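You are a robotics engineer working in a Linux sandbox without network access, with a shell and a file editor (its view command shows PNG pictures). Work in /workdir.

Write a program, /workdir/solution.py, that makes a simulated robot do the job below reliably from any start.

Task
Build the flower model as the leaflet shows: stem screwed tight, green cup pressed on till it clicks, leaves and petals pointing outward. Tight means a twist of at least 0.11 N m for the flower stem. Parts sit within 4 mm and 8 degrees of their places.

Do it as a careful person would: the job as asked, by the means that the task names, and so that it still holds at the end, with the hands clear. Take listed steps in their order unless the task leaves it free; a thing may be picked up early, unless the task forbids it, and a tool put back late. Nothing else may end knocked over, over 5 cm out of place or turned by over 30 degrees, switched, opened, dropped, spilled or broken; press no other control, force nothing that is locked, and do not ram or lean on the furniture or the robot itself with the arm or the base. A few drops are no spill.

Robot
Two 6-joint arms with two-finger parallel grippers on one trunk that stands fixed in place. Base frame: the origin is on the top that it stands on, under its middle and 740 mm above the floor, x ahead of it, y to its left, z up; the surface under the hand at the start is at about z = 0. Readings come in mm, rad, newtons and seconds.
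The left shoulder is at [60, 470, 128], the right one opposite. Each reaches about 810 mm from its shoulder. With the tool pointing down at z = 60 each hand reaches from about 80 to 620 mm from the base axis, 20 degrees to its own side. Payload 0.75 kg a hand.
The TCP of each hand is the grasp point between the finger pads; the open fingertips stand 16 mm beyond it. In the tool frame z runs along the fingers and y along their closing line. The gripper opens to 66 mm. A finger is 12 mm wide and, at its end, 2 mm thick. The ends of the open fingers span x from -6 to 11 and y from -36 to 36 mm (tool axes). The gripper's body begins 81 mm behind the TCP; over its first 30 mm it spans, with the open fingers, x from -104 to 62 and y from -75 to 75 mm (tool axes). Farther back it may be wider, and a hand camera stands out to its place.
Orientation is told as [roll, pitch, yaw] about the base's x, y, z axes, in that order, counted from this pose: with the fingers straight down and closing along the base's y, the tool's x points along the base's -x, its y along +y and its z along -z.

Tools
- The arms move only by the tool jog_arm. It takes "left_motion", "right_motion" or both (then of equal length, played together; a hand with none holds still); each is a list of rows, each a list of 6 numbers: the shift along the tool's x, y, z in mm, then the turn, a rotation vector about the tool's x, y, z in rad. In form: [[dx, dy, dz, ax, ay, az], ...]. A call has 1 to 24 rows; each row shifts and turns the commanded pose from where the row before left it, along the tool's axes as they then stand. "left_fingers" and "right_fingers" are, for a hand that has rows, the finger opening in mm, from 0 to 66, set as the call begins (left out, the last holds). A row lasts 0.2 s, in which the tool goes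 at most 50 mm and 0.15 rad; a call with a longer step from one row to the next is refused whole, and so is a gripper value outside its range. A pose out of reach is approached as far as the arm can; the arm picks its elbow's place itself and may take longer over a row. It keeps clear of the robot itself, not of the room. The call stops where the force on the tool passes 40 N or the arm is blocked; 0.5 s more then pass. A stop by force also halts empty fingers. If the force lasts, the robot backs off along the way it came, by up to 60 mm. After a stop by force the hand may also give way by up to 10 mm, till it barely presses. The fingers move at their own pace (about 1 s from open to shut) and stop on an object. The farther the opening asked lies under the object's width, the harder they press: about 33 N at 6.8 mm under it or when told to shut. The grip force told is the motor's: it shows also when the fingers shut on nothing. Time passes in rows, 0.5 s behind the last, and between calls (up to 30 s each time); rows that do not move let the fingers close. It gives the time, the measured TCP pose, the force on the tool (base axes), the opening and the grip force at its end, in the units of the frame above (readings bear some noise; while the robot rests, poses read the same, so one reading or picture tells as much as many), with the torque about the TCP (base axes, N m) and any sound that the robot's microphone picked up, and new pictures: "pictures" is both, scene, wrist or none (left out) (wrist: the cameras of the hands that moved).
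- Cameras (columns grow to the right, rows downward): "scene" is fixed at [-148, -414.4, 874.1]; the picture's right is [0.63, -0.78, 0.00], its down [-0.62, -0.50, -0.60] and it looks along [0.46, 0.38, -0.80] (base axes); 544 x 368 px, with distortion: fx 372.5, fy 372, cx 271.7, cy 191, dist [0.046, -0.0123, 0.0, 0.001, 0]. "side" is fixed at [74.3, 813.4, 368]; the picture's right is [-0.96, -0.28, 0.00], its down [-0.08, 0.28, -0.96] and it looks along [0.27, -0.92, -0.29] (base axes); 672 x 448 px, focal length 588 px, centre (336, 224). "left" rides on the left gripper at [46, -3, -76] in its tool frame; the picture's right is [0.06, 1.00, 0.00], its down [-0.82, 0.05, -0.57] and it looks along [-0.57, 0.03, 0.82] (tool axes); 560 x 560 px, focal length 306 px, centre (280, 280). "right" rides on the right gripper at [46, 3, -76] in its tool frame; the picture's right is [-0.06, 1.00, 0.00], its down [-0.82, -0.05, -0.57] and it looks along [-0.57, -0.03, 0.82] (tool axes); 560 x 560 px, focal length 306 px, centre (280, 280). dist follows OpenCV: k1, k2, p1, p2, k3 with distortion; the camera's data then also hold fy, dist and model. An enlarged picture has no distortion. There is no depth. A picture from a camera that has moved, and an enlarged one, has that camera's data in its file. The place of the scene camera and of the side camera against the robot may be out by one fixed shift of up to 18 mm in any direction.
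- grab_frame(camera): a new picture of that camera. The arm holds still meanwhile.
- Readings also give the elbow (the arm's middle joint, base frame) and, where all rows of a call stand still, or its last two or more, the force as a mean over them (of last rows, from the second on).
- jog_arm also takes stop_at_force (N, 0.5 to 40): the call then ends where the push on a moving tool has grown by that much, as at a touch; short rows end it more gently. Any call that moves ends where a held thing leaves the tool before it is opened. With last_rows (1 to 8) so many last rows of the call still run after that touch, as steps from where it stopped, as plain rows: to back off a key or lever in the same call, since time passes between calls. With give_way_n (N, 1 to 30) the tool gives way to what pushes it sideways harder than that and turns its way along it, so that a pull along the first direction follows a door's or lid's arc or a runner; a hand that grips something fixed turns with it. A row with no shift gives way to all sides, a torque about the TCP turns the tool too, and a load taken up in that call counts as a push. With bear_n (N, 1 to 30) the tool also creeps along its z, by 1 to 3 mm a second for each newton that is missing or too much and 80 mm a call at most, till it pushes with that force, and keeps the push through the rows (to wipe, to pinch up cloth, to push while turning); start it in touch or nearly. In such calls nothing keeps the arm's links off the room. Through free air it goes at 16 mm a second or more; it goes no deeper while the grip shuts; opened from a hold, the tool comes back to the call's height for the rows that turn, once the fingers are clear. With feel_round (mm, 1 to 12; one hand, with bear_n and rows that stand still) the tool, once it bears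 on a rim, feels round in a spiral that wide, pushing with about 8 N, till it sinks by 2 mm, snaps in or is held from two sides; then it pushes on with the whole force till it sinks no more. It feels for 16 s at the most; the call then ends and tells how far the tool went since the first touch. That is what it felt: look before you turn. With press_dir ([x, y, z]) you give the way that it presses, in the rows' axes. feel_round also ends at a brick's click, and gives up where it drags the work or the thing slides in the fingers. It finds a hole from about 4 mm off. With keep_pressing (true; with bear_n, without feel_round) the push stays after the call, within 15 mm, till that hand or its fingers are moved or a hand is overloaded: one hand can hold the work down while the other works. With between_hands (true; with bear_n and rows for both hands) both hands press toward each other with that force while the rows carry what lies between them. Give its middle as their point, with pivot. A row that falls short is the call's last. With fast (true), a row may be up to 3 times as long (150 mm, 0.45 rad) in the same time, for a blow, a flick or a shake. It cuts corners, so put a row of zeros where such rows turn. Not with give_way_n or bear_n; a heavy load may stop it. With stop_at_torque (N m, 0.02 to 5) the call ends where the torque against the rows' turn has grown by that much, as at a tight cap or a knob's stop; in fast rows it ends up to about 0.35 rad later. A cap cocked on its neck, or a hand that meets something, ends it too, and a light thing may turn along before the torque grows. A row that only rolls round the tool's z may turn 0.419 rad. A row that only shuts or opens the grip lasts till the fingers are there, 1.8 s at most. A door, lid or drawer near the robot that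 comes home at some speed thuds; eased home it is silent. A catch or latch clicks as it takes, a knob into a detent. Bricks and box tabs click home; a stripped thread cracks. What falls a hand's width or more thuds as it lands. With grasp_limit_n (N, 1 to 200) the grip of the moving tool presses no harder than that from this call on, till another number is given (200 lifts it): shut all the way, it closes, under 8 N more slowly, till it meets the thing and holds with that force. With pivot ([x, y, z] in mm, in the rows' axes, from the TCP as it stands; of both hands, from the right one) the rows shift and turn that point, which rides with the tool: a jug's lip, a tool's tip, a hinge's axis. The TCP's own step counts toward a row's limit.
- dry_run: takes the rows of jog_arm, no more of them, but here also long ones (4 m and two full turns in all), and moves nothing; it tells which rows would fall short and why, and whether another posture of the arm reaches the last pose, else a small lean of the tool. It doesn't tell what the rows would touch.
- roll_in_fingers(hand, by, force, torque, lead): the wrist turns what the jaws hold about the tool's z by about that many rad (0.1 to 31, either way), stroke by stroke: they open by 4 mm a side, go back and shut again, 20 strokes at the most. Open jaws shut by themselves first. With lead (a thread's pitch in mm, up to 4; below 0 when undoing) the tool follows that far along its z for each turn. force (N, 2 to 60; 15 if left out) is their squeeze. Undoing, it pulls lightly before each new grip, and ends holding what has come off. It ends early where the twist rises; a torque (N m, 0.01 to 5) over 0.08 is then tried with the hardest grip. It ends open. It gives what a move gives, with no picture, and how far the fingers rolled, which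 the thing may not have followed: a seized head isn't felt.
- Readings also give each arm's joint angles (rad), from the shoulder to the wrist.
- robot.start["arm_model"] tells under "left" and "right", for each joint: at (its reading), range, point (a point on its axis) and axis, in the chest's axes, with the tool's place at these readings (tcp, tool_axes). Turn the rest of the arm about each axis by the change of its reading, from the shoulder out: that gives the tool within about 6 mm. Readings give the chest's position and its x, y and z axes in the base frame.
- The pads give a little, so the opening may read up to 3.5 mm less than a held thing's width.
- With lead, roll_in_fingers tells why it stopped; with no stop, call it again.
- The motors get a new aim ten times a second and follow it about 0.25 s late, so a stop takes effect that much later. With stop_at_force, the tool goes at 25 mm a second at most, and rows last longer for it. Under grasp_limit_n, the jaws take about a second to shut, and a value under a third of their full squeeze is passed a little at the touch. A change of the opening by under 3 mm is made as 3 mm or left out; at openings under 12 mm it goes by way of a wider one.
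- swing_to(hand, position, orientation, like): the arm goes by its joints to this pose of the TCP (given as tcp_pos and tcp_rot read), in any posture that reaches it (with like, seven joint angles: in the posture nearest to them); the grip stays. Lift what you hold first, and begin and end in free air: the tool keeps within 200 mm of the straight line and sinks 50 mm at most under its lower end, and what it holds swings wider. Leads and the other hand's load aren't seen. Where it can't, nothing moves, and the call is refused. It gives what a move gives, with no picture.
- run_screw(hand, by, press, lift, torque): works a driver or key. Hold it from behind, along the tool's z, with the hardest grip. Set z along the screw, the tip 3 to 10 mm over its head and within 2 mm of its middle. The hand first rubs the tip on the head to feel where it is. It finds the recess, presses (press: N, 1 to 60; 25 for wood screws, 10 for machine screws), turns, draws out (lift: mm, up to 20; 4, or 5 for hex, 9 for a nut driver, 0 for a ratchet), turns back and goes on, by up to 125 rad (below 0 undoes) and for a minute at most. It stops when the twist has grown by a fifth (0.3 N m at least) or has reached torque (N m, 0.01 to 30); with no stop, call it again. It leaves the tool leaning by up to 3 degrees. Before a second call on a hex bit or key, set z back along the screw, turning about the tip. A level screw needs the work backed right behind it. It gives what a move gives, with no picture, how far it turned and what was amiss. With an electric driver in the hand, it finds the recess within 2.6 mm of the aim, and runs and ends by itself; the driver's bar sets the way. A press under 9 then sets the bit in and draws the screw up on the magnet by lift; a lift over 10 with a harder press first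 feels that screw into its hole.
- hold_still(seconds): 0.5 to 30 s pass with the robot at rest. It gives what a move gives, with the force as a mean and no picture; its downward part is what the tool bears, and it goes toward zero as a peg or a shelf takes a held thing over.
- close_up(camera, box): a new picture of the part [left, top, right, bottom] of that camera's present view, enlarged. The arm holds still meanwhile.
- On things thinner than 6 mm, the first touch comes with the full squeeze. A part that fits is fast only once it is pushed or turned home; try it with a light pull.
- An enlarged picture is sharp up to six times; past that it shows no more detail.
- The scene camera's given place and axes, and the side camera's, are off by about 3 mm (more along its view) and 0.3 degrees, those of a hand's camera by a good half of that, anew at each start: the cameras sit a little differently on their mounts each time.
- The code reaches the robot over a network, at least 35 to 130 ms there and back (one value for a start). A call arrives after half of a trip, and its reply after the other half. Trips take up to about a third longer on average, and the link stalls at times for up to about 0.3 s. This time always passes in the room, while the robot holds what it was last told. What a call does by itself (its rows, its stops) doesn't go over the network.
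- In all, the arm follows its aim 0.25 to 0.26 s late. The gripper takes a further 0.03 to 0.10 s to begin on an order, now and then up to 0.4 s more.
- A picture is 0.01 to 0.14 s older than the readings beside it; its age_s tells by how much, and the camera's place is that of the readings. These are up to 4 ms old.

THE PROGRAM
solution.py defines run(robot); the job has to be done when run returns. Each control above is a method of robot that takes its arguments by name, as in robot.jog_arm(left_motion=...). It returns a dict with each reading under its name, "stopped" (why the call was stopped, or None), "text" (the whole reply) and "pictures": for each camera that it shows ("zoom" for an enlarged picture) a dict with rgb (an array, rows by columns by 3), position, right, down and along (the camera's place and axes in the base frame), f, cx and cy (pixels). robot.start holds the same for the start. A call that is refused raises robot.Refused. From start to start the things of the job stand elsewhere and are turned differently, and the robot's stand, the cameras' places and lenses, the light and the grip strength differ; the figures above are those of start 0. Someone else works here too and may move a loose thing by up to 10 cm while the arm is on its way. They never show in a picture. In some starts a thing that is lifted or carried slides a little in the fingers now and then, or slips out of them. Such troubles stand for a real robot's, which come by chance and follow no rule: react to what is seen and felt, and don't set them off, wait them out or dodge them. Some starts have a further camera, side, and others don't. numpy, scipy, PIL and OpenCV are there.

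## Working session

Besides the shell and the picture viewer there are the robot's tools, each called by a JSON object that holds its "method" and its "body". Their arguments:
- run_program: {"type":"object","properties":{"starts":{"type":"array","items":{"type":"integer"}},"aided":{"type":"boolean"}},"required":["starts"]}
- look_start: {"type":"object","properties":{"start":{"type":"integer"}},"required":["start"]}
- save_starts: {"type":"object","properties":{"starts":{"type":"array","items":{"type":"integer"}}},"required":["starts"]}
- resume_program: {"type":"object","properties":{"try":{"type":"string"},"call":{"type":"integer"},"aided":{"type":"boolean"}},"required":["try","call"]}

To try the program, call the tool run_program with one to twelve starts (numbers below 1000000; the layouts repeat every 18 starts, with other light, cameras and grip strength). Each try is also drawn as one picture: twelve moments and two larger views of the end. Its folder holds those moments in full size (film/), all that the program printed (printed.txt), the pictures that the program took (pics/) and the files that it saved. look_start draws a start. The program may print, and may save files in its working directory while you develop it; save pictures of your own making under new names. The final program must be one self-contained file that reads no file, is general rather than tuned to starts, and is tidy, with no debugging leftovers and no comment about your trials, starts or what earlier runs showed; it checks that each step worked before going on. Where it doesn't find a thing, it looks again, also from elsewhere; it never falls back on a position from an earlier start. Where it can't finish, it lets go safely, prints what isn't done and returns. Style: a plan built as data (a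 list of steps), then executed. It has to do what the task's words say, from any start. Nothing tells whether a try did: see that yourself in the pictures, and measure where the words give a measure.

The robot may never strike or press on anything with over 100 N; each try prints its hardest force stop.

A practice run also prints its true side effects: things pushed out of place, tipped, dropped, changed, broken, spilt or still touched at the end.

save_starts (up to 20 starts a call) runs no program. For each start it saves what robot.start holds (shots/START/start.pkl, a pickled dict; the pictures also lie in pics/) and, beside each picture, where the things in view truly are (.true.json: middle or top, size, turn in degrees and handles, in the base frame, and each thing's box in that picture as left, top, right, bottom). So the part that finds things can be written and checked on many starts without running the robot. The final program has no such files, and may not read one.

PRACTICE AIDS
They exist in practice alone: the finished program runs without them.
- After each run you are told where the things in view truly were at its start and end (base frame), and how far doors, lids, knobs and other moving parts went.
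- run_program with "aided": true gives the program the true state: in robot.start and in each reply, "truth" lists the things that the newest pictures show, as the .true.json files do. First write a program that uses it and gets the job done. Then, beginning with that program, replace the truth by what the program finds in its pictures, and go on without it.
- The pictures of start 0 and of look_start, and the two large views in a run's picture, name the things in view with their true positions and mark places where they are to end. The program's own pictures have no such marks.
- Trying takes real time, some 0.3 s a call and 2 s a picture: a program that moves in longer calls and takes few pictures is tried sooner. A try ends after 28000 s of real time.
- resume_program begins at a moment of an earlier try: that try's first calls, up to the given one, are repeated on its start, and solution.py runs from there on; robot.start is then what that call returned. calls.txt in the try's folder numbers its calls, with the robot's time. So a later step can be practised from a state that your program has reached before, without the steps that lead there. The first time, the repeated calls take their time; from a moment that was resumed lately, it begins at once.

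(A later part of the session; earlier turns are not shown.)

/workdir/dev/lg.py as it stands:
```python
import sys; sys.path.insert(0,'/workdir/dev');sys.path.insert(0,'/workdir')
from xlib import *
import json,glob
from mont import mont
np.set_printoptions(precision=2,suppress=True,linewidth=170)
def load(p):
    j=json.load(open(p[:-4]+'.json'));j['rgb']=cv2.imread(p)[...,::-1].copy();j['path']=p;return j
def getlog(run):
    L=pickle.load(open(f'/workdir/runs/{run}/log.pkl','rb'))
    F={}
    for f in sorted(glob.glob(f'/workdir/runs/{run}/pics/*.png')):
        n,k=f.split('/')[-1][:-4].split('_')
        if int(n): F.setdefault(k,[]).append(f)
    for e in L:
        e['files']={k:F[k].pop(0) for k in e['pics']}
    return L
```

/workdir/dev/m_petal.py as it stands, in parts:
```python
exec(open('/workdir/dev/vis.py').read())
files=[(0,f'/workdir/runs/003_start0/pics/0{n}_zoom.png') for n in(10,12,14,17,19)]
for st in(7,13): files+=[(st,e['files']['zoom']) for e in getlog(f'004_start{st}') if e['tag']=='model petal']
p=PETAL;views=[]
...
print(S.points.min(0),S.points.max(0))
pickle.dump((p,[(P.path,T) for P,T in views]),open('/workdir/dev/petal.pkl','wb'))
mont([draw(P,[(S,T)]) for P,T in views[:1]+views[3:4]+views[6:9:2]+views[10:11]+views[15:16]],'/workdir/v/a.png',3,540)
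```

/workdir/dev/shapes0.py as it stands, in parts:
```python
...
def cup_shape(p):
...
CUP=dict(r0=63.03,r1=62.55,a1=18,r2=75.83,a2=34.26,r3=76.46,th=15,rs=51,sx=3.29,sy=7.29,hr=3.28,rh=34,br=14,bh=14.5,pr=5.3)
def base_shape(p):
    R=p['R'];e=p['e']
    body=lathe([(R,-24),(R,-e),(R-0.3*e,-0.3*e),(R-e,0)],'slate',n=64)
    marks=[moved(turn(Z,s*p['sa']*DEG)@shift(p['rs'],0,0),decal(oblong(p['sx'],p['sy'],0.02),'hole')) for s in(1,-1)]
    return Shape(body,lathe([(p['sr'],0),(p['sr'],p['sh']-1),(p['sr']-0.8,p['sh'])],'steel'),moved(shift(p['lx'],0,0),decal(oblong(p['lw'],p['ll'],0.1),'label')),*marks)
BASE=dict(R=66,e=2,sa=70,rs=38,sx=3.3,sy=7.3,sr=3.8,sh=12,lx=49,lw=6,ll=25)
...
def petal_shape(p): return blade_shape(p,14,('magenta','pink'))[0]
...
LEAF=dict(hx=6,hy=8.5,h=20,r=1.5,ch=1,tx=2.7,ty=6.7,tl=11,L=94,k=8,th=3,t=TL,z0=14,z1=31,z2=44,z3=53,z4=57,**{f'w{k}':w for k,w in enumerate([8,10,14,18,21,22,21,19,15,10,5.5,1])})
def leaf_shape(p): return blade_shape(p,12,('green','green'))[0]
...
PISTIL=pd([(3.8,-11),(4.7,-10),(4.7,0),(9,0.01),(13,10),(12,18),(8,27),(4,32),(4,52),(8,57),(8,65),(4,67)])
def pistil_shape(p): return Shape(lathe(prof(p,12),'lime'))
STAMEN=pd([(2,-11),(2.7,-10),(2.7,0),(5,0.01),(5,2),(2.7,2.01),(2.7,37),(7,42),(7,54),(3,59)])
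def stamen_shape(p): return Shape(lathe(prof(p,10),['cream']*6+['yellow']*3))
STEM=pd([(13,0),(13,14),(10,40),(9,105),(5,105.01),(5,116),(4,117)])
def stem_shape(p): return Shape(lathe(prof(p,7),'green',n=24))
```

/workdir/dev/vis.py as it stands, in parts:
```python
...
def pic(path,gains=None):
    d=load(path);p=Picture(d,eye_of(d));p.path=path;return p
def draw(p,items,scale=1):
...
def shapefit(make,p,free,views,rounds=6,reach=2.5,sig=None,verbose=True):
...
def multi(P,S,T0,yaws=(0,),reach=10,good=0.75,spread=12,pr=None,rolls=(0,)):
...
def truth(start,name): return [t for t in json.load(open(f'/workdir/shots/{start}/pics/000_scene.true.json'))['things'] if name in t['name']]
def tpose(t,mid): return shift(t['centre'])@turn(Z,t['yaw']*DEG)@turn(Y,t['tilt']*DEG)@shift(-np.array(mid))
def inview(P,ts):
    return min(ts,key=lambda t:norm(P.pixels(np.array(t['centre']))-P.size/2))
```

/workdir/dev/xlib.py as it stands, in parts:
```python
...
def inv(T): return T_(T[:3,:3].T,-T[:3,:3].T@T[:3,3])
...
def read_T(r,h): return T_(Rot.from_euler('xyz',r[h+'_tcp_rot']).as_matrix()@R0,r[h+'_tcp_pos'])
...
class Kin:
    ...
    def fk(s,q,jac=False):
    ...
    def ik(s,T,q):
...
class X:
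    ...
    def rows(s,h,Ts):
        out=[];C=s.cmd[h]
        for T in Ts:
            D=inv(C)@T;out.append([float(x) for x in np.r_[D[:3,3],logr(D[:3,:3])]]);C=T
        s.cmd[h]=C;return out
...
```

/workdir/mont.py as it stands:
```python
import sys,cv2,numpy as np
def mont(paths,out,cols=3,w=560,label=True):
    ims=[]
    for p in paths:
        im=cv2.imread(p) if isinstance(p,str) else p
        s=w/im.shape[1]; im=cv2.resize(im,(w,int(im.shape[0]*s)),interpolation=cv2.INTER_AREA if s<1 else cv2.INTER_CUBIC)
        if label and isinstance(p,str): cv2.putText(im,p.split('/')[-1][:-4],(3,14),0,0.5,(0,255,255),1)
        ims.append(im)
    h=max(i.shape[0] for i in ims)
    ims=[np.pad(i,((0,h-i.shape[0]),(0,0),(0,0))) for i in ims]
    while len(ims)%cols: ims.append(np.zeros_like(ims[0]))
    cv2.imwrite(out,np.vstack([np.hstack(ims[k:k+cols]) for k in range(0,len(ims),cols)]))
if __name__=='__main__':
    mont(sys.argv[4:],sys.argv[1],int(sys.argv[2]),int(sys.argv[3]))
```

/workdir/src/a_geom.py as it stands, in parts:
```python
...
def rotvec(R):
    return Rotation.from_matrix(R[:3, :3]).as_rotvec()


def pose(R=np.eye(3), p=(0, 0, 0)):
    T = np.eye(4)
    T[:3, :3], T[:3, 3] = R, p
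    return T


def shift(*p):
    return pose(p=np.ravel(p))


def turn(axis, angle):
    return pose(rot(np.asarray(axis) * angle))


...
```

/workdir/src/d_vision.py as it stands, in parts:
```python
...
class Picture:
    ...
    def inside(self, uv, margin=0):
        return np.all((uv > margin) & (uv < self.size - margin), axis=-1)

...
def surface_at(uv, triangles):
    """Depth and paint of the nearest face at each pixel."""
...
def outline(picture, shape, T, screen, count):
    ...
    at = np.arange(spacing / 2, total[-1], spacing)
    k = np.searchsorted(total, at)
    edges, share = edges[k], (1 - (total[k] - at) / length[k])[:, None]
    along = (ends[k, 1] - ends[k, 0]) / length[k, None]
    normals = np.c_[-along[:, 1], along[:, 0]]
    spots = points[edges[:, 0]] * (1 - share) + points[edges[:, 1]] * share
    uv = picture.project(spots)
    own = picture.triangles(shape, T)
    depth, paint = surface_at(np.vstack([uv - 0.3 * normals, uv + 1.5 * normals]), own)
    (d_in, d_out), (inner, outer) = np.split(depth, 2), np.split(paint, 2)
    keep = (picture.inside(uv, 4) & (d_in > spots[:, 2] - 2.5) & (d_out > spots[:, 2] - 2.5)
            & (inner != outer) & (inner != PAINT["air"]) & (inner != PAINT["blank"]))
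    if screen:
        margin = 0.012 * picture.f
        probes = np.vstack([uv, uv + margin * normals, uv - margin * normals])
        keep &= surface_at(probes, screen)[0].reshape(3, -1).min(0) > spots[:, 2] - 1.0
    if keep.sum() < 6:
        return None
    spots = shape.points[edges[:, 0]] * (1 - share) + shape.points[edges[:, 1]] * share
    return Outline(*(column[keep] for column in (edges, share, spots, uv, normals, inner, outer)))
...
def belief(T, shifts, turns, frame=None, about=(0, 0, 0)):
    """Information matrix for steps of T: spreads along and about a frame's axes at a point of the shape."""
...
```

View /workdir/v/a.png

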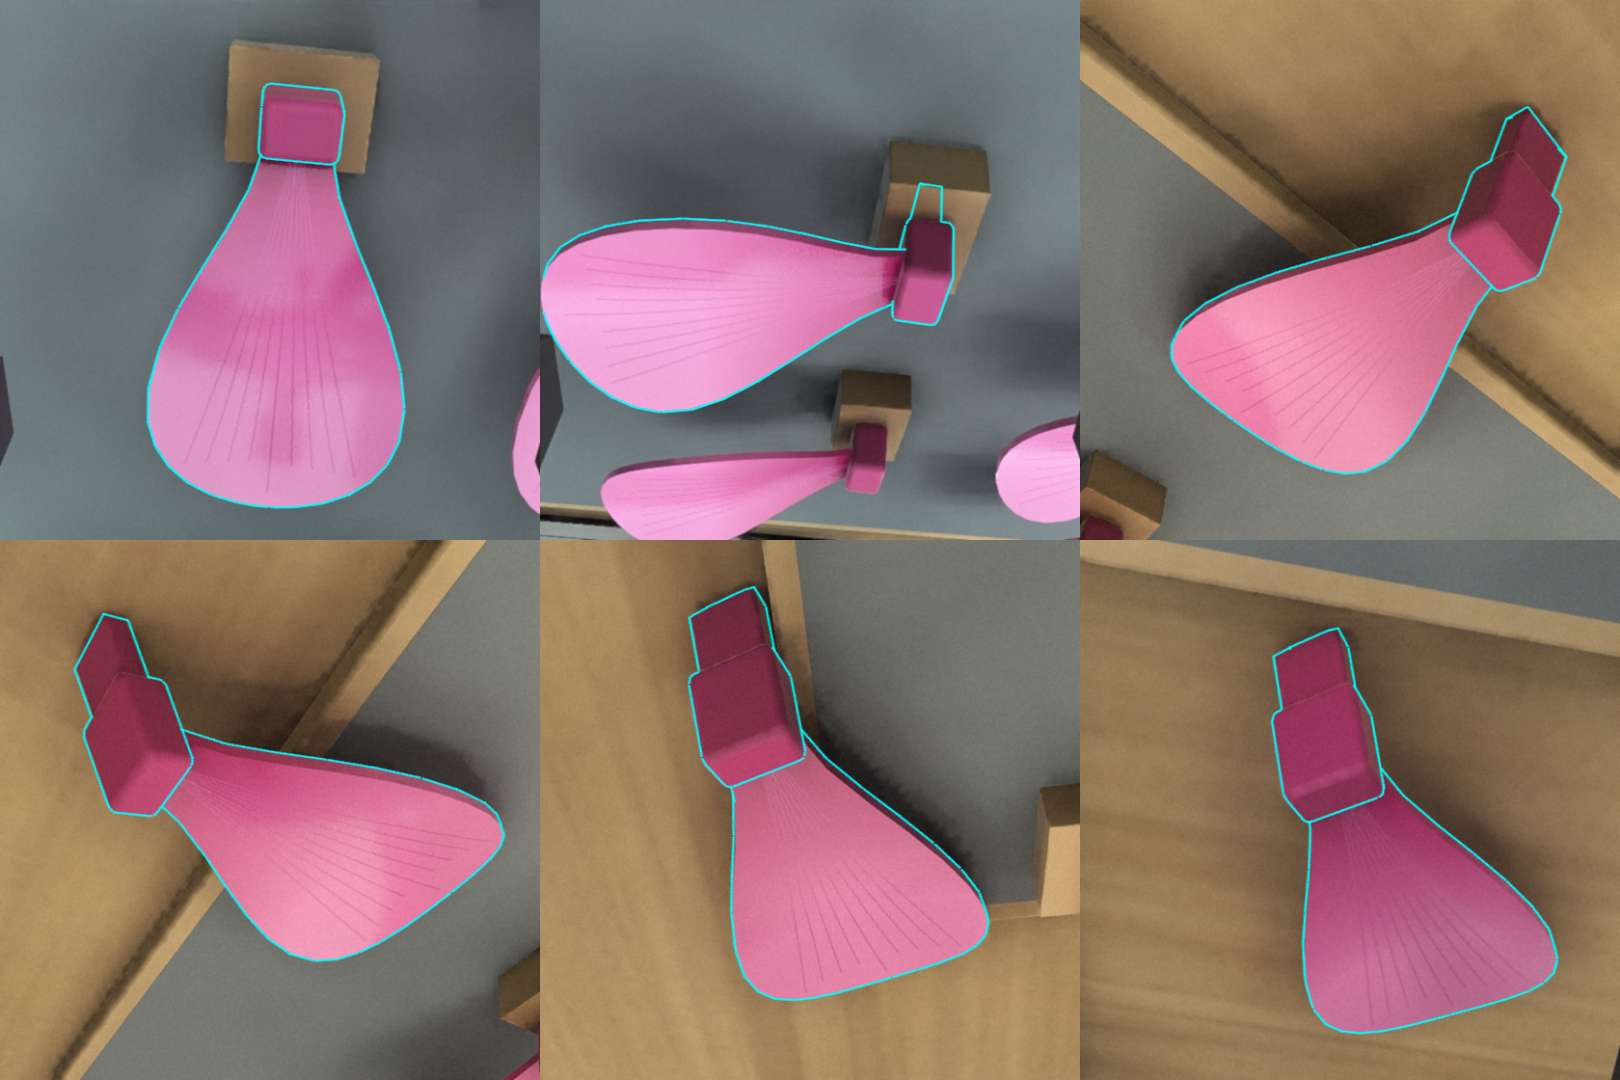

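```bash
cd /workdir; rm v/a.png; cat > dev/m_rest.py <<'EOF'
exec(open('/workdir/dev/vis.py').read())
p,V=pickle.load(open('/workdir/dev/petal.pkl','rb'));s=9/8.5
p={k:(v if k=='t' else v/s if k=='k' else v*s) for k,v in p.items()};p.update(ch=0.05,tl=13,tx=3,ty=7)
views=[]
for f,T in V:
    P=pic(f);T=T.copy();T[:3,3]=P.eye[:3,3]+(T[:3,3]-P.eye[:3,3])*s;views.append([P,T])
p=shapefit(petal_shape,p,[k for k in p if k not in('t','hy','ch')],views,reach=1.5)
S=petal_shape(p);print(S.points.min(0),S.points.max(0))
pickle.dump((p,[(P.path,T) for P,T in views]),open('/workdir/dev/petal2.pkl','wb'))
print('world pos',[put(T,[40,0,14]).round(0) for P,T in views[:5]])
out=[]
# leaf
q={**LEAF,'hx':6,'hy':9,'h':p['h'],'r':p['r'],'ch':0.05,'tx':p['tx'],'ty':p['ty'],'tl':p['tl'],'z4':55,'z3':50,'z2':42}
S=leaf_shape(q);views=[]
for n in(39,42,44,47,49,53):
    P=pic(f'/workdir/runs/003_start0/pics/0{n}_zoom.png');t=inview(P,truth(0,'leaf'));r=multi(P,S,tpose(t,[44,0,21]),good=0.4,rolls=(0,15,-15) if t['tilt']>5 else (0,));views.append([P,r.pose])
for rep in range(3):
    q=shapefit(leaf_shape,q,[k for k in q if k not in('t','hy','ch','tx','ty')],views,reach=4-rep,verbose=rep==2);S=leaf_shape(q)
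    if rep<2:
        for v in views: v[1]=multi(v[0],S,v[1],reach=6,good=0.7,spread=3,rolls=(0,10,-10)).pose
print(S.points.min(0),S.points.max(0));out+=[draw(P,[(S,T)]) for P,T in views[1:6:2]]
pickle.dump((q,[(P.path,T) for P,T in views]),open('/workdir/dev/leaf.pkl','wb'))
# pistil
q=PISTIL;S=pistil_shape(q);views=[]
for st in(7,13):
  for e in getlog(f'004_start{st}'):
    if e['tag']=='model pistil':
        P=pic(e['files']['zoom']);t=truth(st,'pistil')[0]
        T0=shift(t['centre'])@turn(Z,t['yaw']*DEG)@turn(Y,t['tilt']*DEG)@shift(0,0,-28)
        best=None
        for a in range(0,360,30) if t['tilt'] else [0]:
            r=multi(P,S,shift(t['centre'])@turn(Z,a*DEG)@shift(-np.array(t['centre']))@T0,good=0.5)
            if best is None or r.score>best.score: best=r
        views.append([P,best.pose])
P=pic('/workdir/runs/003_start0/pics/030_zoom.png');views.append([P,multi(P,S,shift(278,-137,19)).pose])
q=shapefit(pistil_shape,q,[k for k in q if k not in('z2','z3','r4')],views,rounds=10);S=pistil_shape(q);print(S.points.min(0),S.points.max(0));out+=[draw(P,[(S,T)]) for P,T in views[0:6:2]]
mont(out,'/workdir/v/a.png',3,500)
EOF
python3 dev/m_rest.py
```

```text
res mm [0.04 0.06 0.06 0.04 0.03 0.06 0.04 0.04 0.03 0.06 0.04 0.04 0.03 0.06 0.03 0.04 0.04 0.04 0.04 0.05 0.04 0.05 0.03 0.03 0.05]
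hx=5.97(0.02), h=19.08(0.07), r=2.09(0.06), tx=2.71(0.03), ty=6.65(0.03), tl=13.65(0.07), L=85.91(0.17), k=7.48(0.69), th=2.61(0.07), z0=13.00(0.10), z1=21.57(0.23), z2=28.41(0.57), z3=33.89(0.62), z4=38.29(0.13), w0=7.84(0.04), w1=10.50(0.03), w2=15.02(0.03), w3=20.13(0.04), w4=24.94(0.05), w5=28.69(0.05), w6=30.80(0.06), w7=30.77(0.06), w8=28.90(0.06), w9=25.59(0.06), w10=20.97(0.05), w11=14.68(0.06), w12=7.77(0.10), w13=2.34(0.25)
[ -5.97 -30.8  -13.65] [85.91 30.8  40.71]
world pos [array([303., 166.,  36.]), array([300., 167.,  32.]), array([303., 167.,  35.]), array([301., 163.,  38.]), array([302., 166.,  36.])]
res mm [0.07 0.04 0.07 0.05 0.05 0.08]
hx=5.87(0.05), h=18.84(0.19), r=1.75(0.14), tl=14.14(0.25), L=94.11(0.54), k=5.51(1.14), th=2.69(0.20), z0=13.19(0.21), z1=28.03(0.45), z2=40.14(0.63), z3=49.00(0.46), z4=55.33(0.48), w0=8.17(0.09), w1=10.38(0.07), w2=14.06(0.09), w3=18.38(0.10), w4=21.65(0.11), w5=22.29(0.11), w6=21.16(0.10), w7=18.84(0.11), w8=15.24(0.12), w9=10.35(0.14), w10=5.47(0.18), w11=0.82(0.22)
[ -5.87 -22.29 -14.14] [94.11 22.29 55.33]
res mm [0.04 0.03 0.03 0.03 0.04 0.05 0.03 0.05 0.04]
r0=4.30(0.13), r1=5.19(0.04), r2=5.22(0.05), r3=9.39(0.10), r5=13.54(0.06), r6=9.34(0.11), r7=4.18(0.03), r8=4.20(0.03), r9=8.34(0.04), r10=8.34(0.04), r11=4.07(0.18), z0=-14.41(0.11), z1=-13.51(0.13), z4=5.07(0.12), z5=14.48(0.13), z6=23.91(0.21), z7=29.95(0.16), z8=49.61(0.20), z9=53.79(0.22), z10=63.14(0.23), z11=66.29(0.25)
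[-13.54 -13.54 -14.41] [13.54 13.54 66.29]
```

View /workdir/v/a.png

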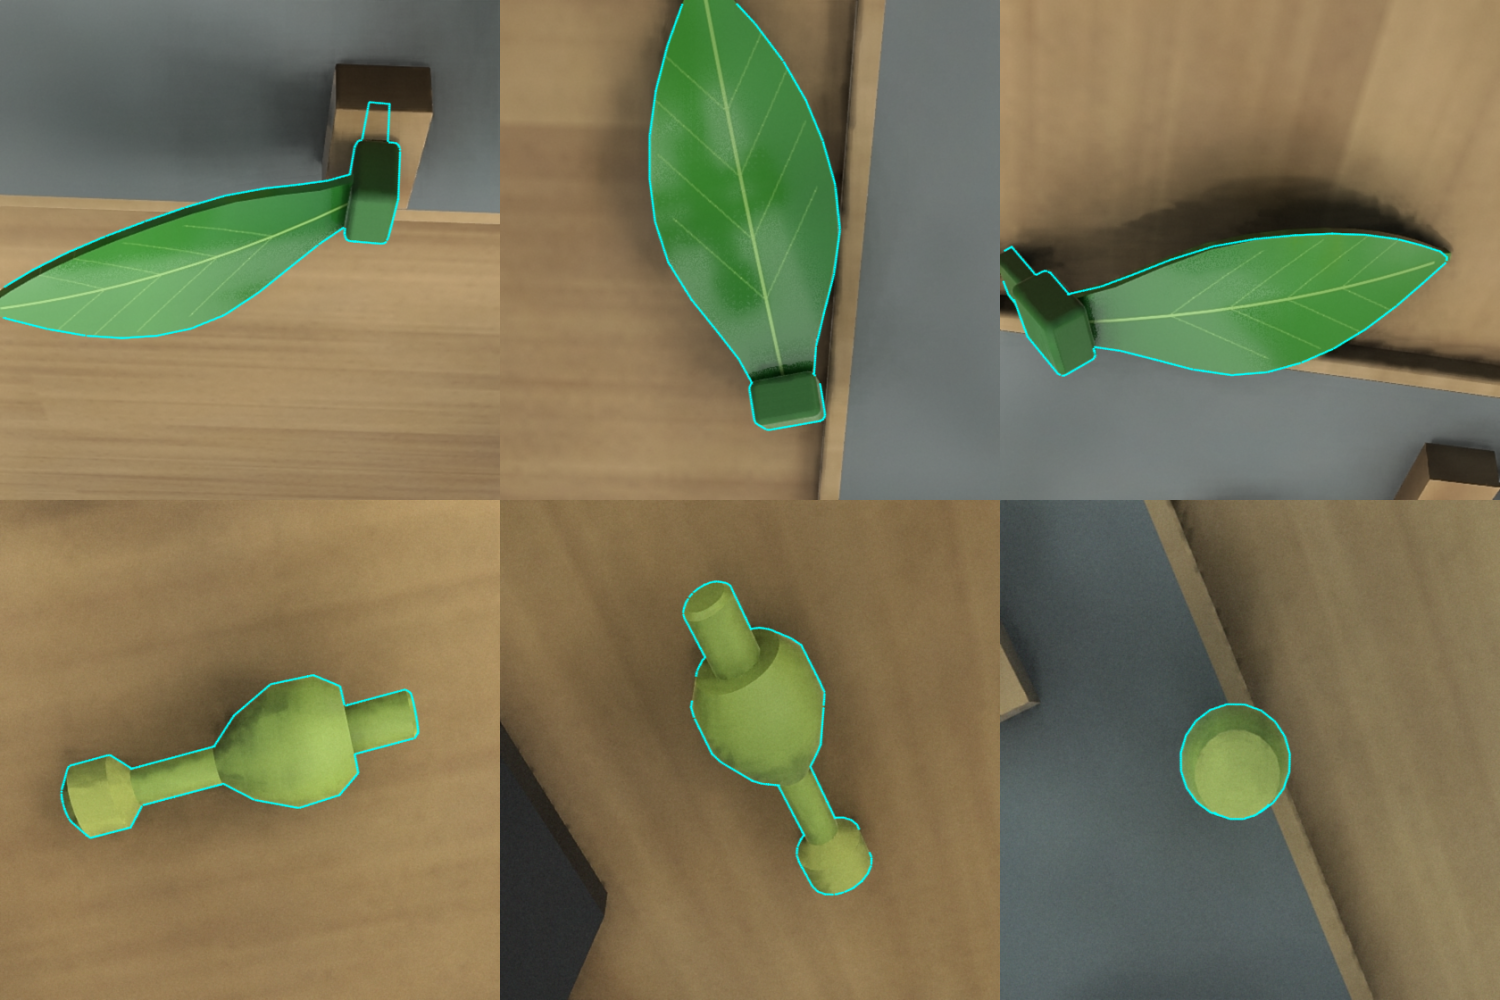

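```bash
cd /workdir; rm v/a.png; cat > dev/m_rest2.py <<'EOF'
exec(open('/workdir/dev/vis.py').read())
out=[]
q=dict(BASE);S=base_shape(q);views=[]
P=pic('/workdir/runs/002_start0/pics/006_zoom.png');r=multi(P,S,shift(338,-11,32),[-3,3,-9],good=0.5);views.append([P,r.pose]);print(r.score,r.pose[:3,3],rotvec(r.pose)/DEG)
for st in(7,13):
    t=truth(st,'base')[0]
    for e in [e for e in getlog(f'004_start{st}') if e['tag']=='calib' and 'left' in e['files']][:10]:
        P=pic(e['files']['left']);r=multi(P,S,shift(*t['centre'][:2],32)@turn(Z,(t['yaw']-90)*DEG),[0,5,-5],good=0.5)
        if r.score>0.35: views.append([P,r.pose])
print(len(views))
q=shapefit(base_shape,q,[k for k in q if k not in('R',)],views,rounds=8);S=base_shape(q);out+=[draw(P,[(S,T)]) for P,T in views[0:3]]
q=dict(STAMEN);S=stamen_shape(q);views=[]
for f,ys in (('003_start0/pics/032',(-237,-195)),('003_start0/pics/035',(-279,-321)),('003_start0/pics/037',(-237,-279,-321)),('002_start0/pics/004',(-195,)),('005_start0/pics/019',(-195,))):
    P=pic(f'/workdir/runs/{f}_zoom.png')
    for y in ys:
        r=multi(P,S,shift(253,y,20),good=0.5,spread=8,pr=lambda T:belief(T,10,0.03,about=S.middle));print(f,y,round(r.score,2),r.pose[:3,3]);views.append([P,r.pose,belief(r.pose,20,0.03)])
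q=shapefit(stamen_shape,q,[k for k in q if k not in('z2','z3','r8','r0','r1','z0','z1','r2')],views,rounds=10,reach=3);S=stamen_shape(q);out+=[draw(views[k][0],[(S,v[1]) for v in views if v[0] is views[k][0]]) for k in (0,4)]
q=dict(STEM);S=stem_shape(q);views=[]
for f in ('003_start0/pics/032','003_start0/pics/030','005_start0/pics/018','002_start0/pics/004','004_start7/pics/013'):
    P=pic(f'/workdir/runs/{f}_zoom.png');r=multi(P,S,shift(305,-230,8),good=0.5,pr=lambda T:belief(T,10,0.03,about=S.middle));print(f,round(r.score,2),r.pose[:3,3]);views.append([P,r.pose,belief(r.pose,20,0.02)])
q=shapefit(stem_shape,q,[k for k in q if k not in('z0','z6')],views,rounds=10,reach=3);S=stem_shape(q);out+=[draw(P,[(S,T)]) for P,T,_ in views[0:1]]
mont(out,'/workdir/v/a.png',3,500)
EOF
python3 dev/m_rest2.py
```

```text
0.43866406624522947 [343.69 -11.29  25.41] [-1.44 -2.52 -4.81]
21
res mm [0.19 0.17 0.35 0.78 0.2  0.21 0.18 0.24 0.18 0.41 0.21 0.18 0.25 0.32 0.42 0.32 0.23 0.22 0.24 0.31 0.49]
e=6.17(0.29), sa=69.33(0.14), rs=38.57(0.07), sx=2.84(0.04), sy=6.71(0.06), sr=3.55(0.07), sh=11.78(0.38), lx=45.97(0.10), lw=6.08(0.03), ll=25.27(0.07)
003_start0/pics/032 -237 0.76 [ 254.08 -226.31   22.62]
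003_start0/pics/032 -195 0.66 [ 254.26 -193.06   29.56]
003_start0/pics/035 -279 0.81 [ 249.53 -282.9    15.46]
003_start0/pics/035 -321 0.83 [ 246.3  -326.05   17.38]
003_start0/pics/037 -237 0.73 [ 257.42 -251.05   17.33]
003_start0/pics/037 -279 0.73 [ 256.65 -293.84   13.94]
003_start0/pics/037 -321 0.7 [ 252.15 -336.92   14.26]
002_start0/pics/004 -195 0.68 [ 264.62 -189.25   25.05]
005_start0/pics/019 -195 0.29 [ 247.62 -189.66   18.73]
res mm [0.05 0.06 0.05 0.04 0.07 0.05 0.06 0.12 0.05]
r3=5.37(0.07), r4=5.57(0.05), r5=2.81(0.04), r6=3.03(0.03), r7=7.01(0.05), r9=3.28(0.19), z4=2.50(0.14), z5=2.01(3.00), z6=36.28(0.36), z7=40.92(0.39), z8=55.31(0.43), z9=59.71(0.45)
003_start0/pics/032 0.93 [ 305.21 -225.57   10.16]
003_start0/pics/030 0.82 [ 302.88 -229.85    5.46]
005_start0/pics/018 0.93 [ 298.41 -235.93    0.29]
002_start0/pics/004 0.74 [ 320.12 -242.28    8.09]
004_start7/pics/013 0.97 [ 325.98 -237.51    7.31]
res mm [0.04 0.08 0.02 0.05 0.08]
r0=12.86(0.09), r1=12.80(0.10), r2=9.36(0.05), r3=8.86(0.05), r4=4.85(0.09), r5=4.85(0.08), r6=3.81(0.23), z1=20.30(0.70), z2=41.01(0.52), z3=105.04(0.12), z4=105.01(3.00), z5=115.78(0.26)
```

View /workdir/v/a.png

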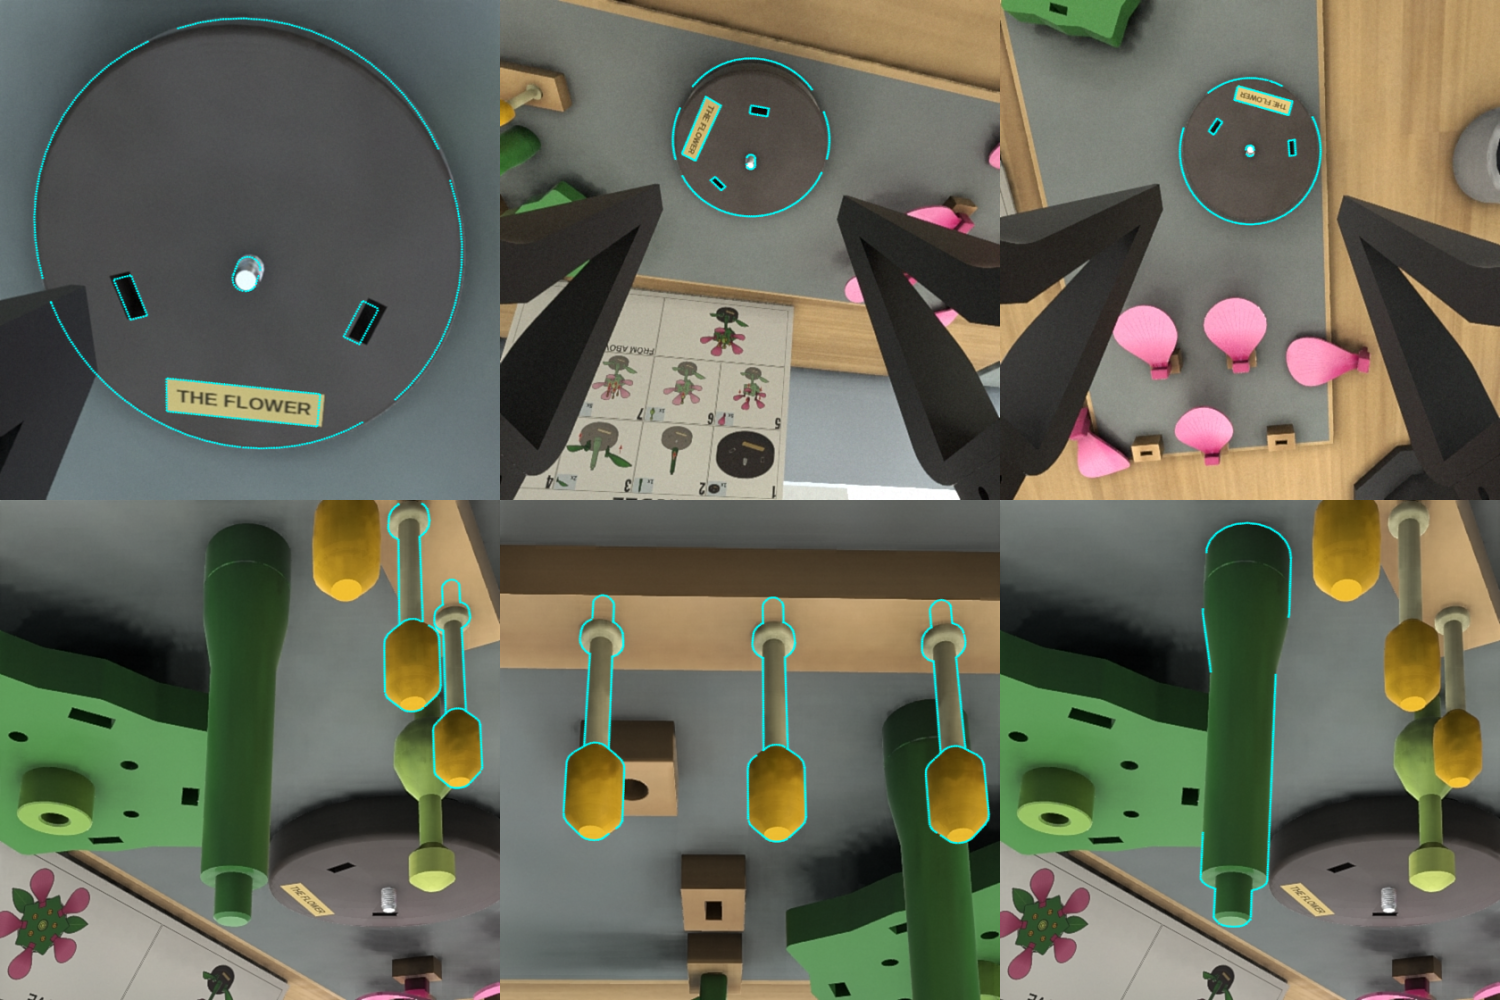

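```bash
cd /workdir; rm v/a.png; python3 - <<'EOF'
s=open('src/d_vision.py').read()
s=s.replace('''    depth, paint = surface_at(np.vstack([uv - 0.3 * normals, uv + 1.5 * normals]), own)
    (d_in, d_out), (inner, outer) = np.split(depth, 2), np.split(paint, 2)
    keep = (picture.inside(uv, 4) & (d_in > spots[:, 2] - 2.5) & (d_out > spots[:, 2] - 2.5)
''','''    depth, paint = surface_at(np.vstack([uv - normals, uv + normals]), own)
    inner, outer = np.split(paint, 2)
    keep = (picture.inside(uv, 4) & (depth[len(uv):] > spots[:, 2] * (1 - 3 / picture.f) - 1.5)
''')
open('src/d_vision.py','w').write(s)
EOF
cat > dev/m_err.py <<'EOF'
exec(open('/workdir/dev/vis.py').read())
for st in(7,13):
    t=truth(st,'cup')[0];T0=shift(*t['centre'][:2],44.5)@turn(Z,(t['yaw']+90)*DEG)@shift(7.4,0,0)
    S=cup_shape(CUP);rows=[]
    s0=pickle.load(open(f'/workdir/shots/{st}/start.pkl','rb'));K=Kin(s0['arm_model']['right'],np.array([0,0,128.]))
    for e in [e for e in getlog(f'004_start{st}') if e['tag']=='calib' and 'right' in e['files']]:
        P=pic(e['files']['right']);r=multi(P,S,T0,[0,5,-5],good=0.6)
        if r.score<0.5: continue
        Tr=read_T(e,'right');Tt=T0@inv(r.pose)@Tr;q=np.array(e['right_joint angles'])[[0,1,3,4,5,6]]
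        F,J,_=K.fk(q,True);err=np.r_[Tt[:3,3]-Tr[:3,3],rotvec(Tt@inv(Tr))]
        qc,_=K.ik(e['cmd']['right'],q)
        print(f'{r.score:.2f}','q',q,'dp',err[:3].round(1),'dw',(err[3:]/DEG).round(1),'dq',(np.linalg.solve(J,err)/DEG).round(1),'cmd-q',((qc-q)/DEG).round(1))
        rows.append((q,Tr,Tt,qc))
    pickle.dump(rows,open(f'/workdir/dev/err{st}.pkl','wb'))
EOF
python3 dev/m_err.py
```

```text
0.99 q [ 0.44 -0.7   2.41 -0.23  0.99 -1.19] dp [ 3.   0.3 -1.9] dw [ 1.1  1.  -1.5] dq [-1.2  1.2 -0.6  1.4 -0.2  0.1] cmd-q [  8.8  53.2 -62.2  15.1  33.5 -10.3]
0.98 q [ 0.31 -0.65  2.52 -0.08  0.73 -1.06] dp [ 2.6 -0.3 -1. ] dw [ 1.1  1.  -1.7] dq [-0.9  1.1 -0.7  1.2  0.2  0.6] cmd-q [ 14.9  47.  -55.8  11.1  35.6  -1.4]
0.69 q [ 1.55 -0.5   2.75 -0.99  1.27  2.31] dp [ 2.3 -8.5 -2.6] dw [-0.3  0.7 -2. ] dq [-1.8 -0.5  0.5  0.8 -0.1 -0.4] cmd-q [-29.3  21.5 -47.8  33.6  -7.  -66.9]
0.98 q [ 0.15 -0.85  2.42  0.04  1.05 -1.36] dp [3.6 1.8 0.1] dw [ 1.4  0.9 -1.2] dq [-0.6  1.4 -0.7  1.1  0.   0.7] cmd-q [ 20.1  56.6 -60.4   4.5  30.9   8.2]
0.91 q [ 0.36 -0.41  2.08 -0.02  1.28  0.55] dp [-0.4 -0.5 -2.3] dw [ 1.2  1.  -1.4] dq [-1.1  0.3  0.1  1.4  0.1  0.2] cmd-q [ 12.   61.2 -82.6  11.8  47.5   2. ]
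0.67 q [ 0.67 -0.46  2.28 -0.39  1.12  0.02] dp [ 1.1 -2.6 -3. ] dw [ 0.8  1.  -1.7] dq [-1.5  0.6 -0.2  1.3 -0.1 -0.1] cmd-q [  2.7  49.5 -65.6  19.   35.9 -22.7]
0.95 q [ 0.59 -0.6   2.33 -0.23  1.07  1.14] dp [-1.  -1.2 -3.4] dw [ 0.9  1.1 -1.5] dq [-1.   0.3  0.2  1.2  0.   0.4] cmd-q [  4.1  52.  -64.1  17.7  35.4 -14.3]
1.00 q [ 1.04 -0.54  2.32 -0.57  1.24  2.33] dp [-3.  -0.4 -2.4] dw [-0.5  1.  -1.7] dq [ 0.4  0.9 -0.4  0.6  1.5  1.4] cmd-q [-11.3  47.6 -66.1  26.4  26.4 -37.1]
0.99 q [-0.04 -0.57  2.24  0.36  1.21  0.87] dp [-0.1  2.4 -0.6] dw [ 1.6  0.5 -1.3] dq [-0.5  0.1  0.3  1.4 -0.   0.7] cmd-q [ 25.9  54.4 -64.6   0.8  32.2  23.8]
0.98 q [-0.02 -0.57  2.37  0.39  1.    1.01] dp [0.5 0.6 2.5] dw [ 1.4  1.1 -1.2] dq [-0.7  0.4 -0.7  1.1  1.2  0.8] cmd-q [ 25.6  48.9 -57.7  -2.2  31.8  23.6]
0.96 q [ 1.05 -0.56  2.45 -0.66  1.12  2.03] dp [-1.  -4.7 -2. ] dw [ 0.2  1.5 -1.6] dq [-1.5 -0.1 -0.2  1.8  0.4 -0.9] cmd-q [-11.   42.3 -58.6  29.4  21.5 -41.5]
0.75 q [ 0.69 -0.59  2.49 -0.56  0.85 -1.91] dp [ 0.6  0.1 -2.9] dw [ 0.6  0.7 -1.8] dq [-0.2  1.  -0.3  0.3  0.2  1.7] cmd-q [  1.7  45.  -57.7  27.9  29.5 -29.8]
0.90 q [ 0.56 -0.57  2.35 -0.34  0.97 -2.28] dp [ 0.9  1.8 -2.4] dw [ 0.8  0.9 -1.5] dq [-0.2  1.  -0.5  0.7  0.2  1.3] cmd-q [  5.5  51.2 -64.5  19.3  35.5 -16.9]
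0.88 q [-0.51 -0.81  2.75  0.85  0.95 -2.14] dp [ 7.3 -0.1  3.7] dw [ 1.7  0.2 -1.2] dq [ 0.8  1.8 -1.   1.2 -0.9  1.4] cmd-q [ 49.3  41.4 -47.2 -25.2   9.   56.5]
0.64 q [ 0.14 -0.87  2.74  0.17  0.64 -0.77] dp [ 2.7 -0.1 -0.5] dw [ 1.3  0.8 -1.7] dq [-0.6  1.2 -0.4  1.  -0.2  0.9] cmd-q [ 27.9  44.7 -52.9  -6.3  30.7  31. ]
1.00 q [0.59 0.88 0.29 0.42 2.15 1.26] dp [-1.5 -5.6  6.7] dw [1.7 1.1 0.1] dq [-1.1 -4.6  8.2  1.2 -3.2 -2.1] cmd-q [ 0.2 -3.3  5.7 -0.6 -2.8 -1.4]
0.92 q [ 0.74  0.47  0.98  0.04  1.7  -1.35] dp [ 1.  -2.7  4.3] dw [ 1.7  1.8 -0.5] dq [-1.3  0.  -0.8  2.5  1.  -0.5] cmd-q [ 0.1 -1.6  0.8 -0.  -0.6 -0.1]
1.00 q [ 1.11  0.47  0.97 -0.44  1.75 -1.55] dp [-0.4 -3.6  1.8] dw [ 1.3  2.  -0.7] dq [-1.  -0.7  0.1  2.4  0.2 -0.1] cmd-q [-0.2 -0.9 -0.2  0.1 -0.1 -0.1]
1.00 q [ 0.77  0.53  0.97  0.03  1.66 -2.07] dp [ 0.8 -1.3  4.5] dw [ 1.6  1.8 -0.6] dq [-1.1  0.1 -1.   2.4  1.1 -0.3] cmd-q [ 0.2  0.2  0.4  0.3 -0.5 -0.3]
0.98 q [ 0.72  0.39  1.27  0.11  1.45 -1.07] dp [ 1.4 -2.6  4.5] dw [ 1.8  1.8 -0.9] dq [-1.4 -0.2 -0.4  2.5  0.8 -0.7] cmd-q [-0.1 -1.4  0.6  0.1 -0.4  0.4]
0.95 q [ 1.13  0.05  1.72 -0.39  1.15  1.08] dp [-2.8 -5.8  0.7] dw [ 1.2  1.9 -1.3] dq [-0.9 -1.2  0.8  2.3  0.  -0.1] cmd-q [-0.1 -0.9  0.1  0.4 -0.2 -0.4]
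0.99 q [ 0.66  0.34  1.08  0.12  1.68 -1.19] dp [ 1.6 -3.   4.8] dw [ 1.7  1.7 -0.3] dq [-1.5  0.3 -1.2  2.5  1.3 -0.6] cmd-q [-0.1  0.  -0.   0.1 -0.1 -0.1]
1.00 q [ 0.83  0.81  0.31 -0.03  2.18 -0.15] dp [-0.3 -4.8  4.2] dw [1.4 1.4 0. ] dq [-1.1 -3.   4.9  2.2 -2.  -0.1] cmd-q [ 0.  -0.1  0.5 -0.  -0.1  0.4]
1.00 q [ 0.85  0.71  0.65 -0.06  1.95 -0.39] dp [-0.2 -4.1  4.2] dw [ 1.5  1.6 -0.4] dq [-1.1 -1.1  1.   2.2 -0.1 -0.2] cmd-q [ 0.  -2.4  2.2 -0.1 -1.1 -0.1]
1.00 q [0.8  0.57 0.82 0.07 1.83 0.9 ] dp [-2.9 -4.5  4.8] dw [ 1.7  1.3 -0.4] dq [-1.  -1.8  2.2  2.1 -0.7 -0.3] cmd-q [-0.3 -1.8  1.1  0.2 -0.5  0.2]
0.99 q [ 0.97  0.56  0.76 -0.12  1.84  1.65] dp [-3.2 -3.6  3.7] dw [ 1.3  1.7 -0.3] dq [-0.8 -1.3  1.3  2.2 -0.1  0.1] cmd-q [-0.2 -1.5  0.6  0.3 -0.3 -0. ]
0.95 q [ 0.65  0.64  0.85  0.23  1.75 -2.  ] dp [ 2.1 -1.5  5.4] dw [ 1.7  1.8 -0.5] dq [-1.2  0.6 -1.7  2.4  1.6 -0.1] cmd-q [-0.2 -0.2  0.9  0.1 -0.4 -0.1]
1.00 q [ 1.04  0.32  1.38 -0.38  1.35 -1.82] dp [-0.9 -2.1  2.2] dw [ 1.1  2.  -1.3] dq [-0.9 -0.3 -0.6  2.3  0.8 -0.3] cmd-q [-0.  -1.4  0.9 -0.1 -0.5  0.3]
1.00 q [0.82 0.49 1.   0.03 1.64 1.96] dp [-3.4 -2.1  4.4] dw [ 1.6  1.5 -0.6] dq [-0.8 -1.1  1.   2.2 -0.1 -0. ] cmd-q [-0.3  0.1 -0.2  0.6  0.1  0. ]
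1.00 q [0.57 0.64 0.67 0.39 1.93 1.4 ] dp [-2.3 -4.   6.8] dw [ 1.6  1.1 -0.1] dq [-0.9 -1.2  1.2  2.   0.1 -0.3] cmd-q [-0.  -0.7  1.4  0.3 -0.6 -0.7]
1.00 q [0.6  0.51 1.04 0.36 1.65 1.49] dp [-2.  -2.7  6.9] dw [ 1.8  1.1 -0.6] dq [-0.9 -1.   0.8  2.1  0.2 -0.3] cmd-q [-0.1 -1.6  0.7  0.  -0.2 -0.1]
0.96 q [ 0.97  0.4   1.13 -0.14  1.59  1.28] dp [-3.2 -3.6  3.4] dw [ 1.3  1.8 -0.7] dq [-0.9 -1.   0.7  2.3  0.2 -0. ] cmd-q [ 0.  -1.4  1.  -0.  -0.4  0. ]
1.00 q [ 0.85  0.39  1.18 -0.08  1.47 -2.44] dp [-0.4 -0.5  4. ] dw [ 1.4  1.9 -0.8] dq [-0.9  0.  -1.   2.3  1.1 -0.2] cmd-q [-0.1  0.   0.7  0.1 -0.4 -0.1]
1.00 q [ 0.8   0.56  0.85 -0.01  1.74 -2.56] dp [ 0.8 -0.7  4.2] dw [ 1.4  2.  -0.5] dq [-1.1  0.6 -1.9  2.5  1.6 -0.1] cmd-q [-0.1  0.1 -0.1  0.4 -0.3 -0.4]
1.00 q [ 0.53  0.09  1.72  0.39  1.12 -1.1 ] dp [ 2.5 -3.   5.1] dw [ 1.9  1.6 -0.9] dq [-1.7  0.  -0.5  2.6  1.3 -0.9] cmd-q [-0.1 -1.   0.5 -0.  -0.3  0.5]
0.97 q [ 0.89  0.06  1.53 -0.07  1.36  0.31] dp [-2.5 -3.8  3.2] dw [ 1.3  1.7 -0.8] dq [-1.1 -0.8  0.3  2.2  0.5 -0.3] cmd-q [-0.  -0.9 -0.3  0.1  0.1 -0.1]
0.95 q [ 0.78  0.08  1.6   0.04  1.22 -0.21] dp [ 0.3 -4.2  3.5] dw [ 1.8  2.1 -0.9] dq [-1.8 -0.5 -0.1  3.1  0.8 -1.2] cmd-q [-0.3  0.2  0.7  0.6 -0.5 -0.6]
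```

```bash
cd /workdir; cat > dev/m_err2.py <<'EOF'
exec(open('/workdir/dev/vis.py').read())
for st in(7,13):
    rows=pickle.load(open(f'/workdir/dev/err{st}.pkl','rb'))
    s0=pickle.load(open(f'/workdir/shots/{st}/start.pkl','rb'));K=Kin(s0['arm_model']['right'],np.array([0,0,128.]))
    for name,sig in (('offs+mount',[3]*6+[1e-4]*3+[3]*3+[.3]*3+[1e-4]*6+[1e-4]*6),('+sag',[3]*6+[2]*3+[3]*3+[.3]*3+[1e-4]*6+[1e-4]*6),('+sag+world',[3]*6+[2]*3+[3]*3+[.3]*3+[2,2,2,.1,.1,.5]+[1e-4]*6),('+toolrot',[3]*6+[2]*3+[3]*3+[3]*3+[2,2,2,.1,.1,.5]+[1e-4]*6),('+all world',[3]*6+[2]*3+[3]*3+[3]*3+[9,9,9,2,2,2]+[1e-4]*6),('+backlash',[3]*6+[2]*3+[3]*3+[3]*3+[2,2,2,.1,.1,.5]+[1]*6)):
        A=[];b=[];prev=None
        for q,Tr,Tt,qc in rows:
            F,J,P=K.fk(q,True);err=np.r_[Tt[:3,3]-Tr[:3,3],rotvec(Tt@inv(Tr))]
            com=[(P[1]+P[2])/2,(P[2]+P[4])/2,(P[4]+F[:3,3])/2];m=[0.8,0.8,1.0]
            tau=[sum(m[k]*np.cross(com[k]-P[j],-Z)@J[3:,j] for k in range(i,3))/1000 for j,i in((1,0),(2,1),(4,2))]
            R=F[:3,:3];d=F[:3,3]-[400,-150,45]
            sg=np.sign(q-prev) if prev is not None else 0*q;prev=q
            cols=np.c_[J*DEG,J[:,[1,2,4]]*tau*DEG,np.block([[R,0*R],[0*R,R*DEG]]),np.block([[np.eye(3),np.cross(np.eye(3),d).T*DEG],[0*R,np.eye(3)*DEG]]),J*DEG*sg]
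            W=np.array([1,1,1,200,200,200.])[:,None]/0.5
            A.append(cols*W);b.append(err*W[:,0])
        A=np.vstack(A);b=np.concatenate(b);x=np.linalg.solve(A.T@A+np.diag(1/np.array(sig)**2),A.T@b);r=(b-A@x).reshape(-1,6)*0.5;r[:,3:]/=200*DEG
        print(st,name,'rms',r.std(0));print('     ',x[:6],x[6:9],x[9:15],x[15:21],x[21:])
EOF
python3 dev/m_err2.py
```

```text
7 offs+mount rms [0.72 0.98 1.09 0.24 0.22 0.18]
      [-0.74  0.47 -0.51  1.34  0.7   0.39] [-0. -0. -0.] [ 0.07 -2.1   1.98  0.03  0.03  0.  ] [ 0.  0.  0. -0.  0.  0.] [-0. -0.  0.  0.  0. -0.]
7 +sag rms [0.77 0.77 1.13 0.24 0.19 0.18]
      [-0.69  0.6   0.44  1.28  0.74  0.48] [-0.65 -2.21 -1.51] [ 0.07 -1.93  1.98  0.01  0.05  0.  ] [ 0.  0.  0. -0.  0. -0.] [ 0. -0. -0.  0.  0. -0.]
7 +sag+world rms [0.62 0.68 1.09 0.22 0.18 0.09]
      [-0.7   0.6   0.19  1.38  0.33  0.65] [-0.43 -0.55 -0.51] [ 0.21 -1.93  3.03 -0.    0.05  0.01] [ 0.38  0.02  3.65 -0.15 -0.21  0.11] [-0. -0. -0.  0.  0. -0.]
7 +toolrot rms [0.62 0.68 1.09 0.22 0.18 0.09]
      [-0.7   0.6   0.19  1.38  0.33  0.33] [-0.42 -0.55 -0.52] [ 0.21 -1.93  3.03 -0.    0.05  0.33] [ 0.38  0.02  3.65 -0.15 -0.21  0.11] [-0. -0. -0.  0.  0. -0.]
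7 +all world rms [0.56 0.68 1.09 0.21 0.18 0.1 ]
      [-0.63  0.72  0.03  1.43  0.24  0.37] [-0.39  0.01  0.18] [ 0.21 -1.91  3.21 -0.    0.07  0.37] [ 0.93 -0.47  5.06 -0.19 -0.4   0.11] [-0. -0. -0. -0.  0. -0.]
7 +backlash rms [0.62 0.7  1.   0.22 0.2  0.1 ]
      [-0.71  0.56  0.31  1.37  0.33  0.32] [-0.21 -0.82 -0.17] [ 0.26 -1.92  2.9  -0.    0.05  0.32] [ 0.42  0.07  3.51 -0.15 -0.2   0.1 ] [-0.01 -0.05 -0.01  0.02  0.03 -0.03]
13 offs+mount rms [0.7  0.38 0.46 0.15 0.18 0.07]
      [-0.99 -0.43  0.08  2.24  0.46 -0.17] [ 0. -0. -0.] [ 1.32 -1.75 -1.08 -0.12 -0.13 -0.  ] [-0. -0. -0.  0.  0.  0.] [ 0.  0. -0. -0.  0. -0.]
13 +sag rms [0.68 0.37 0.36 0.14 0.2  0.07]
      [-0.99 -0.45  1.11  2.24  0.41 -0.17] [-0.   -2.3   0.21] [ 1.34 -1.76 -1.22 -0.13 -0.14 -0.  ] [-0. -0. -0.  0.  0.  0.] [ 0.  0.  0. -0. -0. -0.]
13 +sag+world rms [0.4  0.33 0.17 0.09 0.13 0.04]
      [-0.8   0.42 -0.38  2.08  0.49  0.39] [-0.4  -0.32  1.27] [ 1.33 -1.51 -1.7  -0.12 -0.13  0.  ] [-0.96 -2.09  0.57  0.14  0.12  0.42] [ 0.  0.  0.  0. -0. -0.]
13 +toolrot rms [0.4  0.33 0.17 0.09 0.13 0.04]
      [-0.8   0.42 -0.37  2.08  0.49  0.2 ] [-0.4  -0.33  1.27] [ 1.33 -1.51 -1.7  -0.12 -0.13  0.2 ] [-0.96 -2.09  0.57  0.14  0.12  0.42] [ 0.  0.  0.  0. -0. -0.]
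13 +all world rms [0.4  0.33 0.16 0.09 0.12 0.03]
      [-0.68  0.55 -0.47  2.01  0.47  0.2 ] [-0.44 -0.13  1.31] [ 1.32 -1.51 -1.59 -0.12 -0.13  0.2 ] [-0.58 -2.61  1.36  0.24  0.14  0.3 ] [ 0.  0.  0.  0. -0. -0.]
13 +backlash rms [0.39 0.31 0.18 0.09 0.12 0.05]
      [-0.82  0.34 -0.32  2.1   0.53  0.19] [-0.39 -0.44  1.39] [ 1.31 -1.54 -1.62 -0.13 -0.12  0.19] [-0.85 -1.97  0.1   0.11  0.13  0.41] [ 0.03  0.01  0.01  0.04  0.   -0.01]
```

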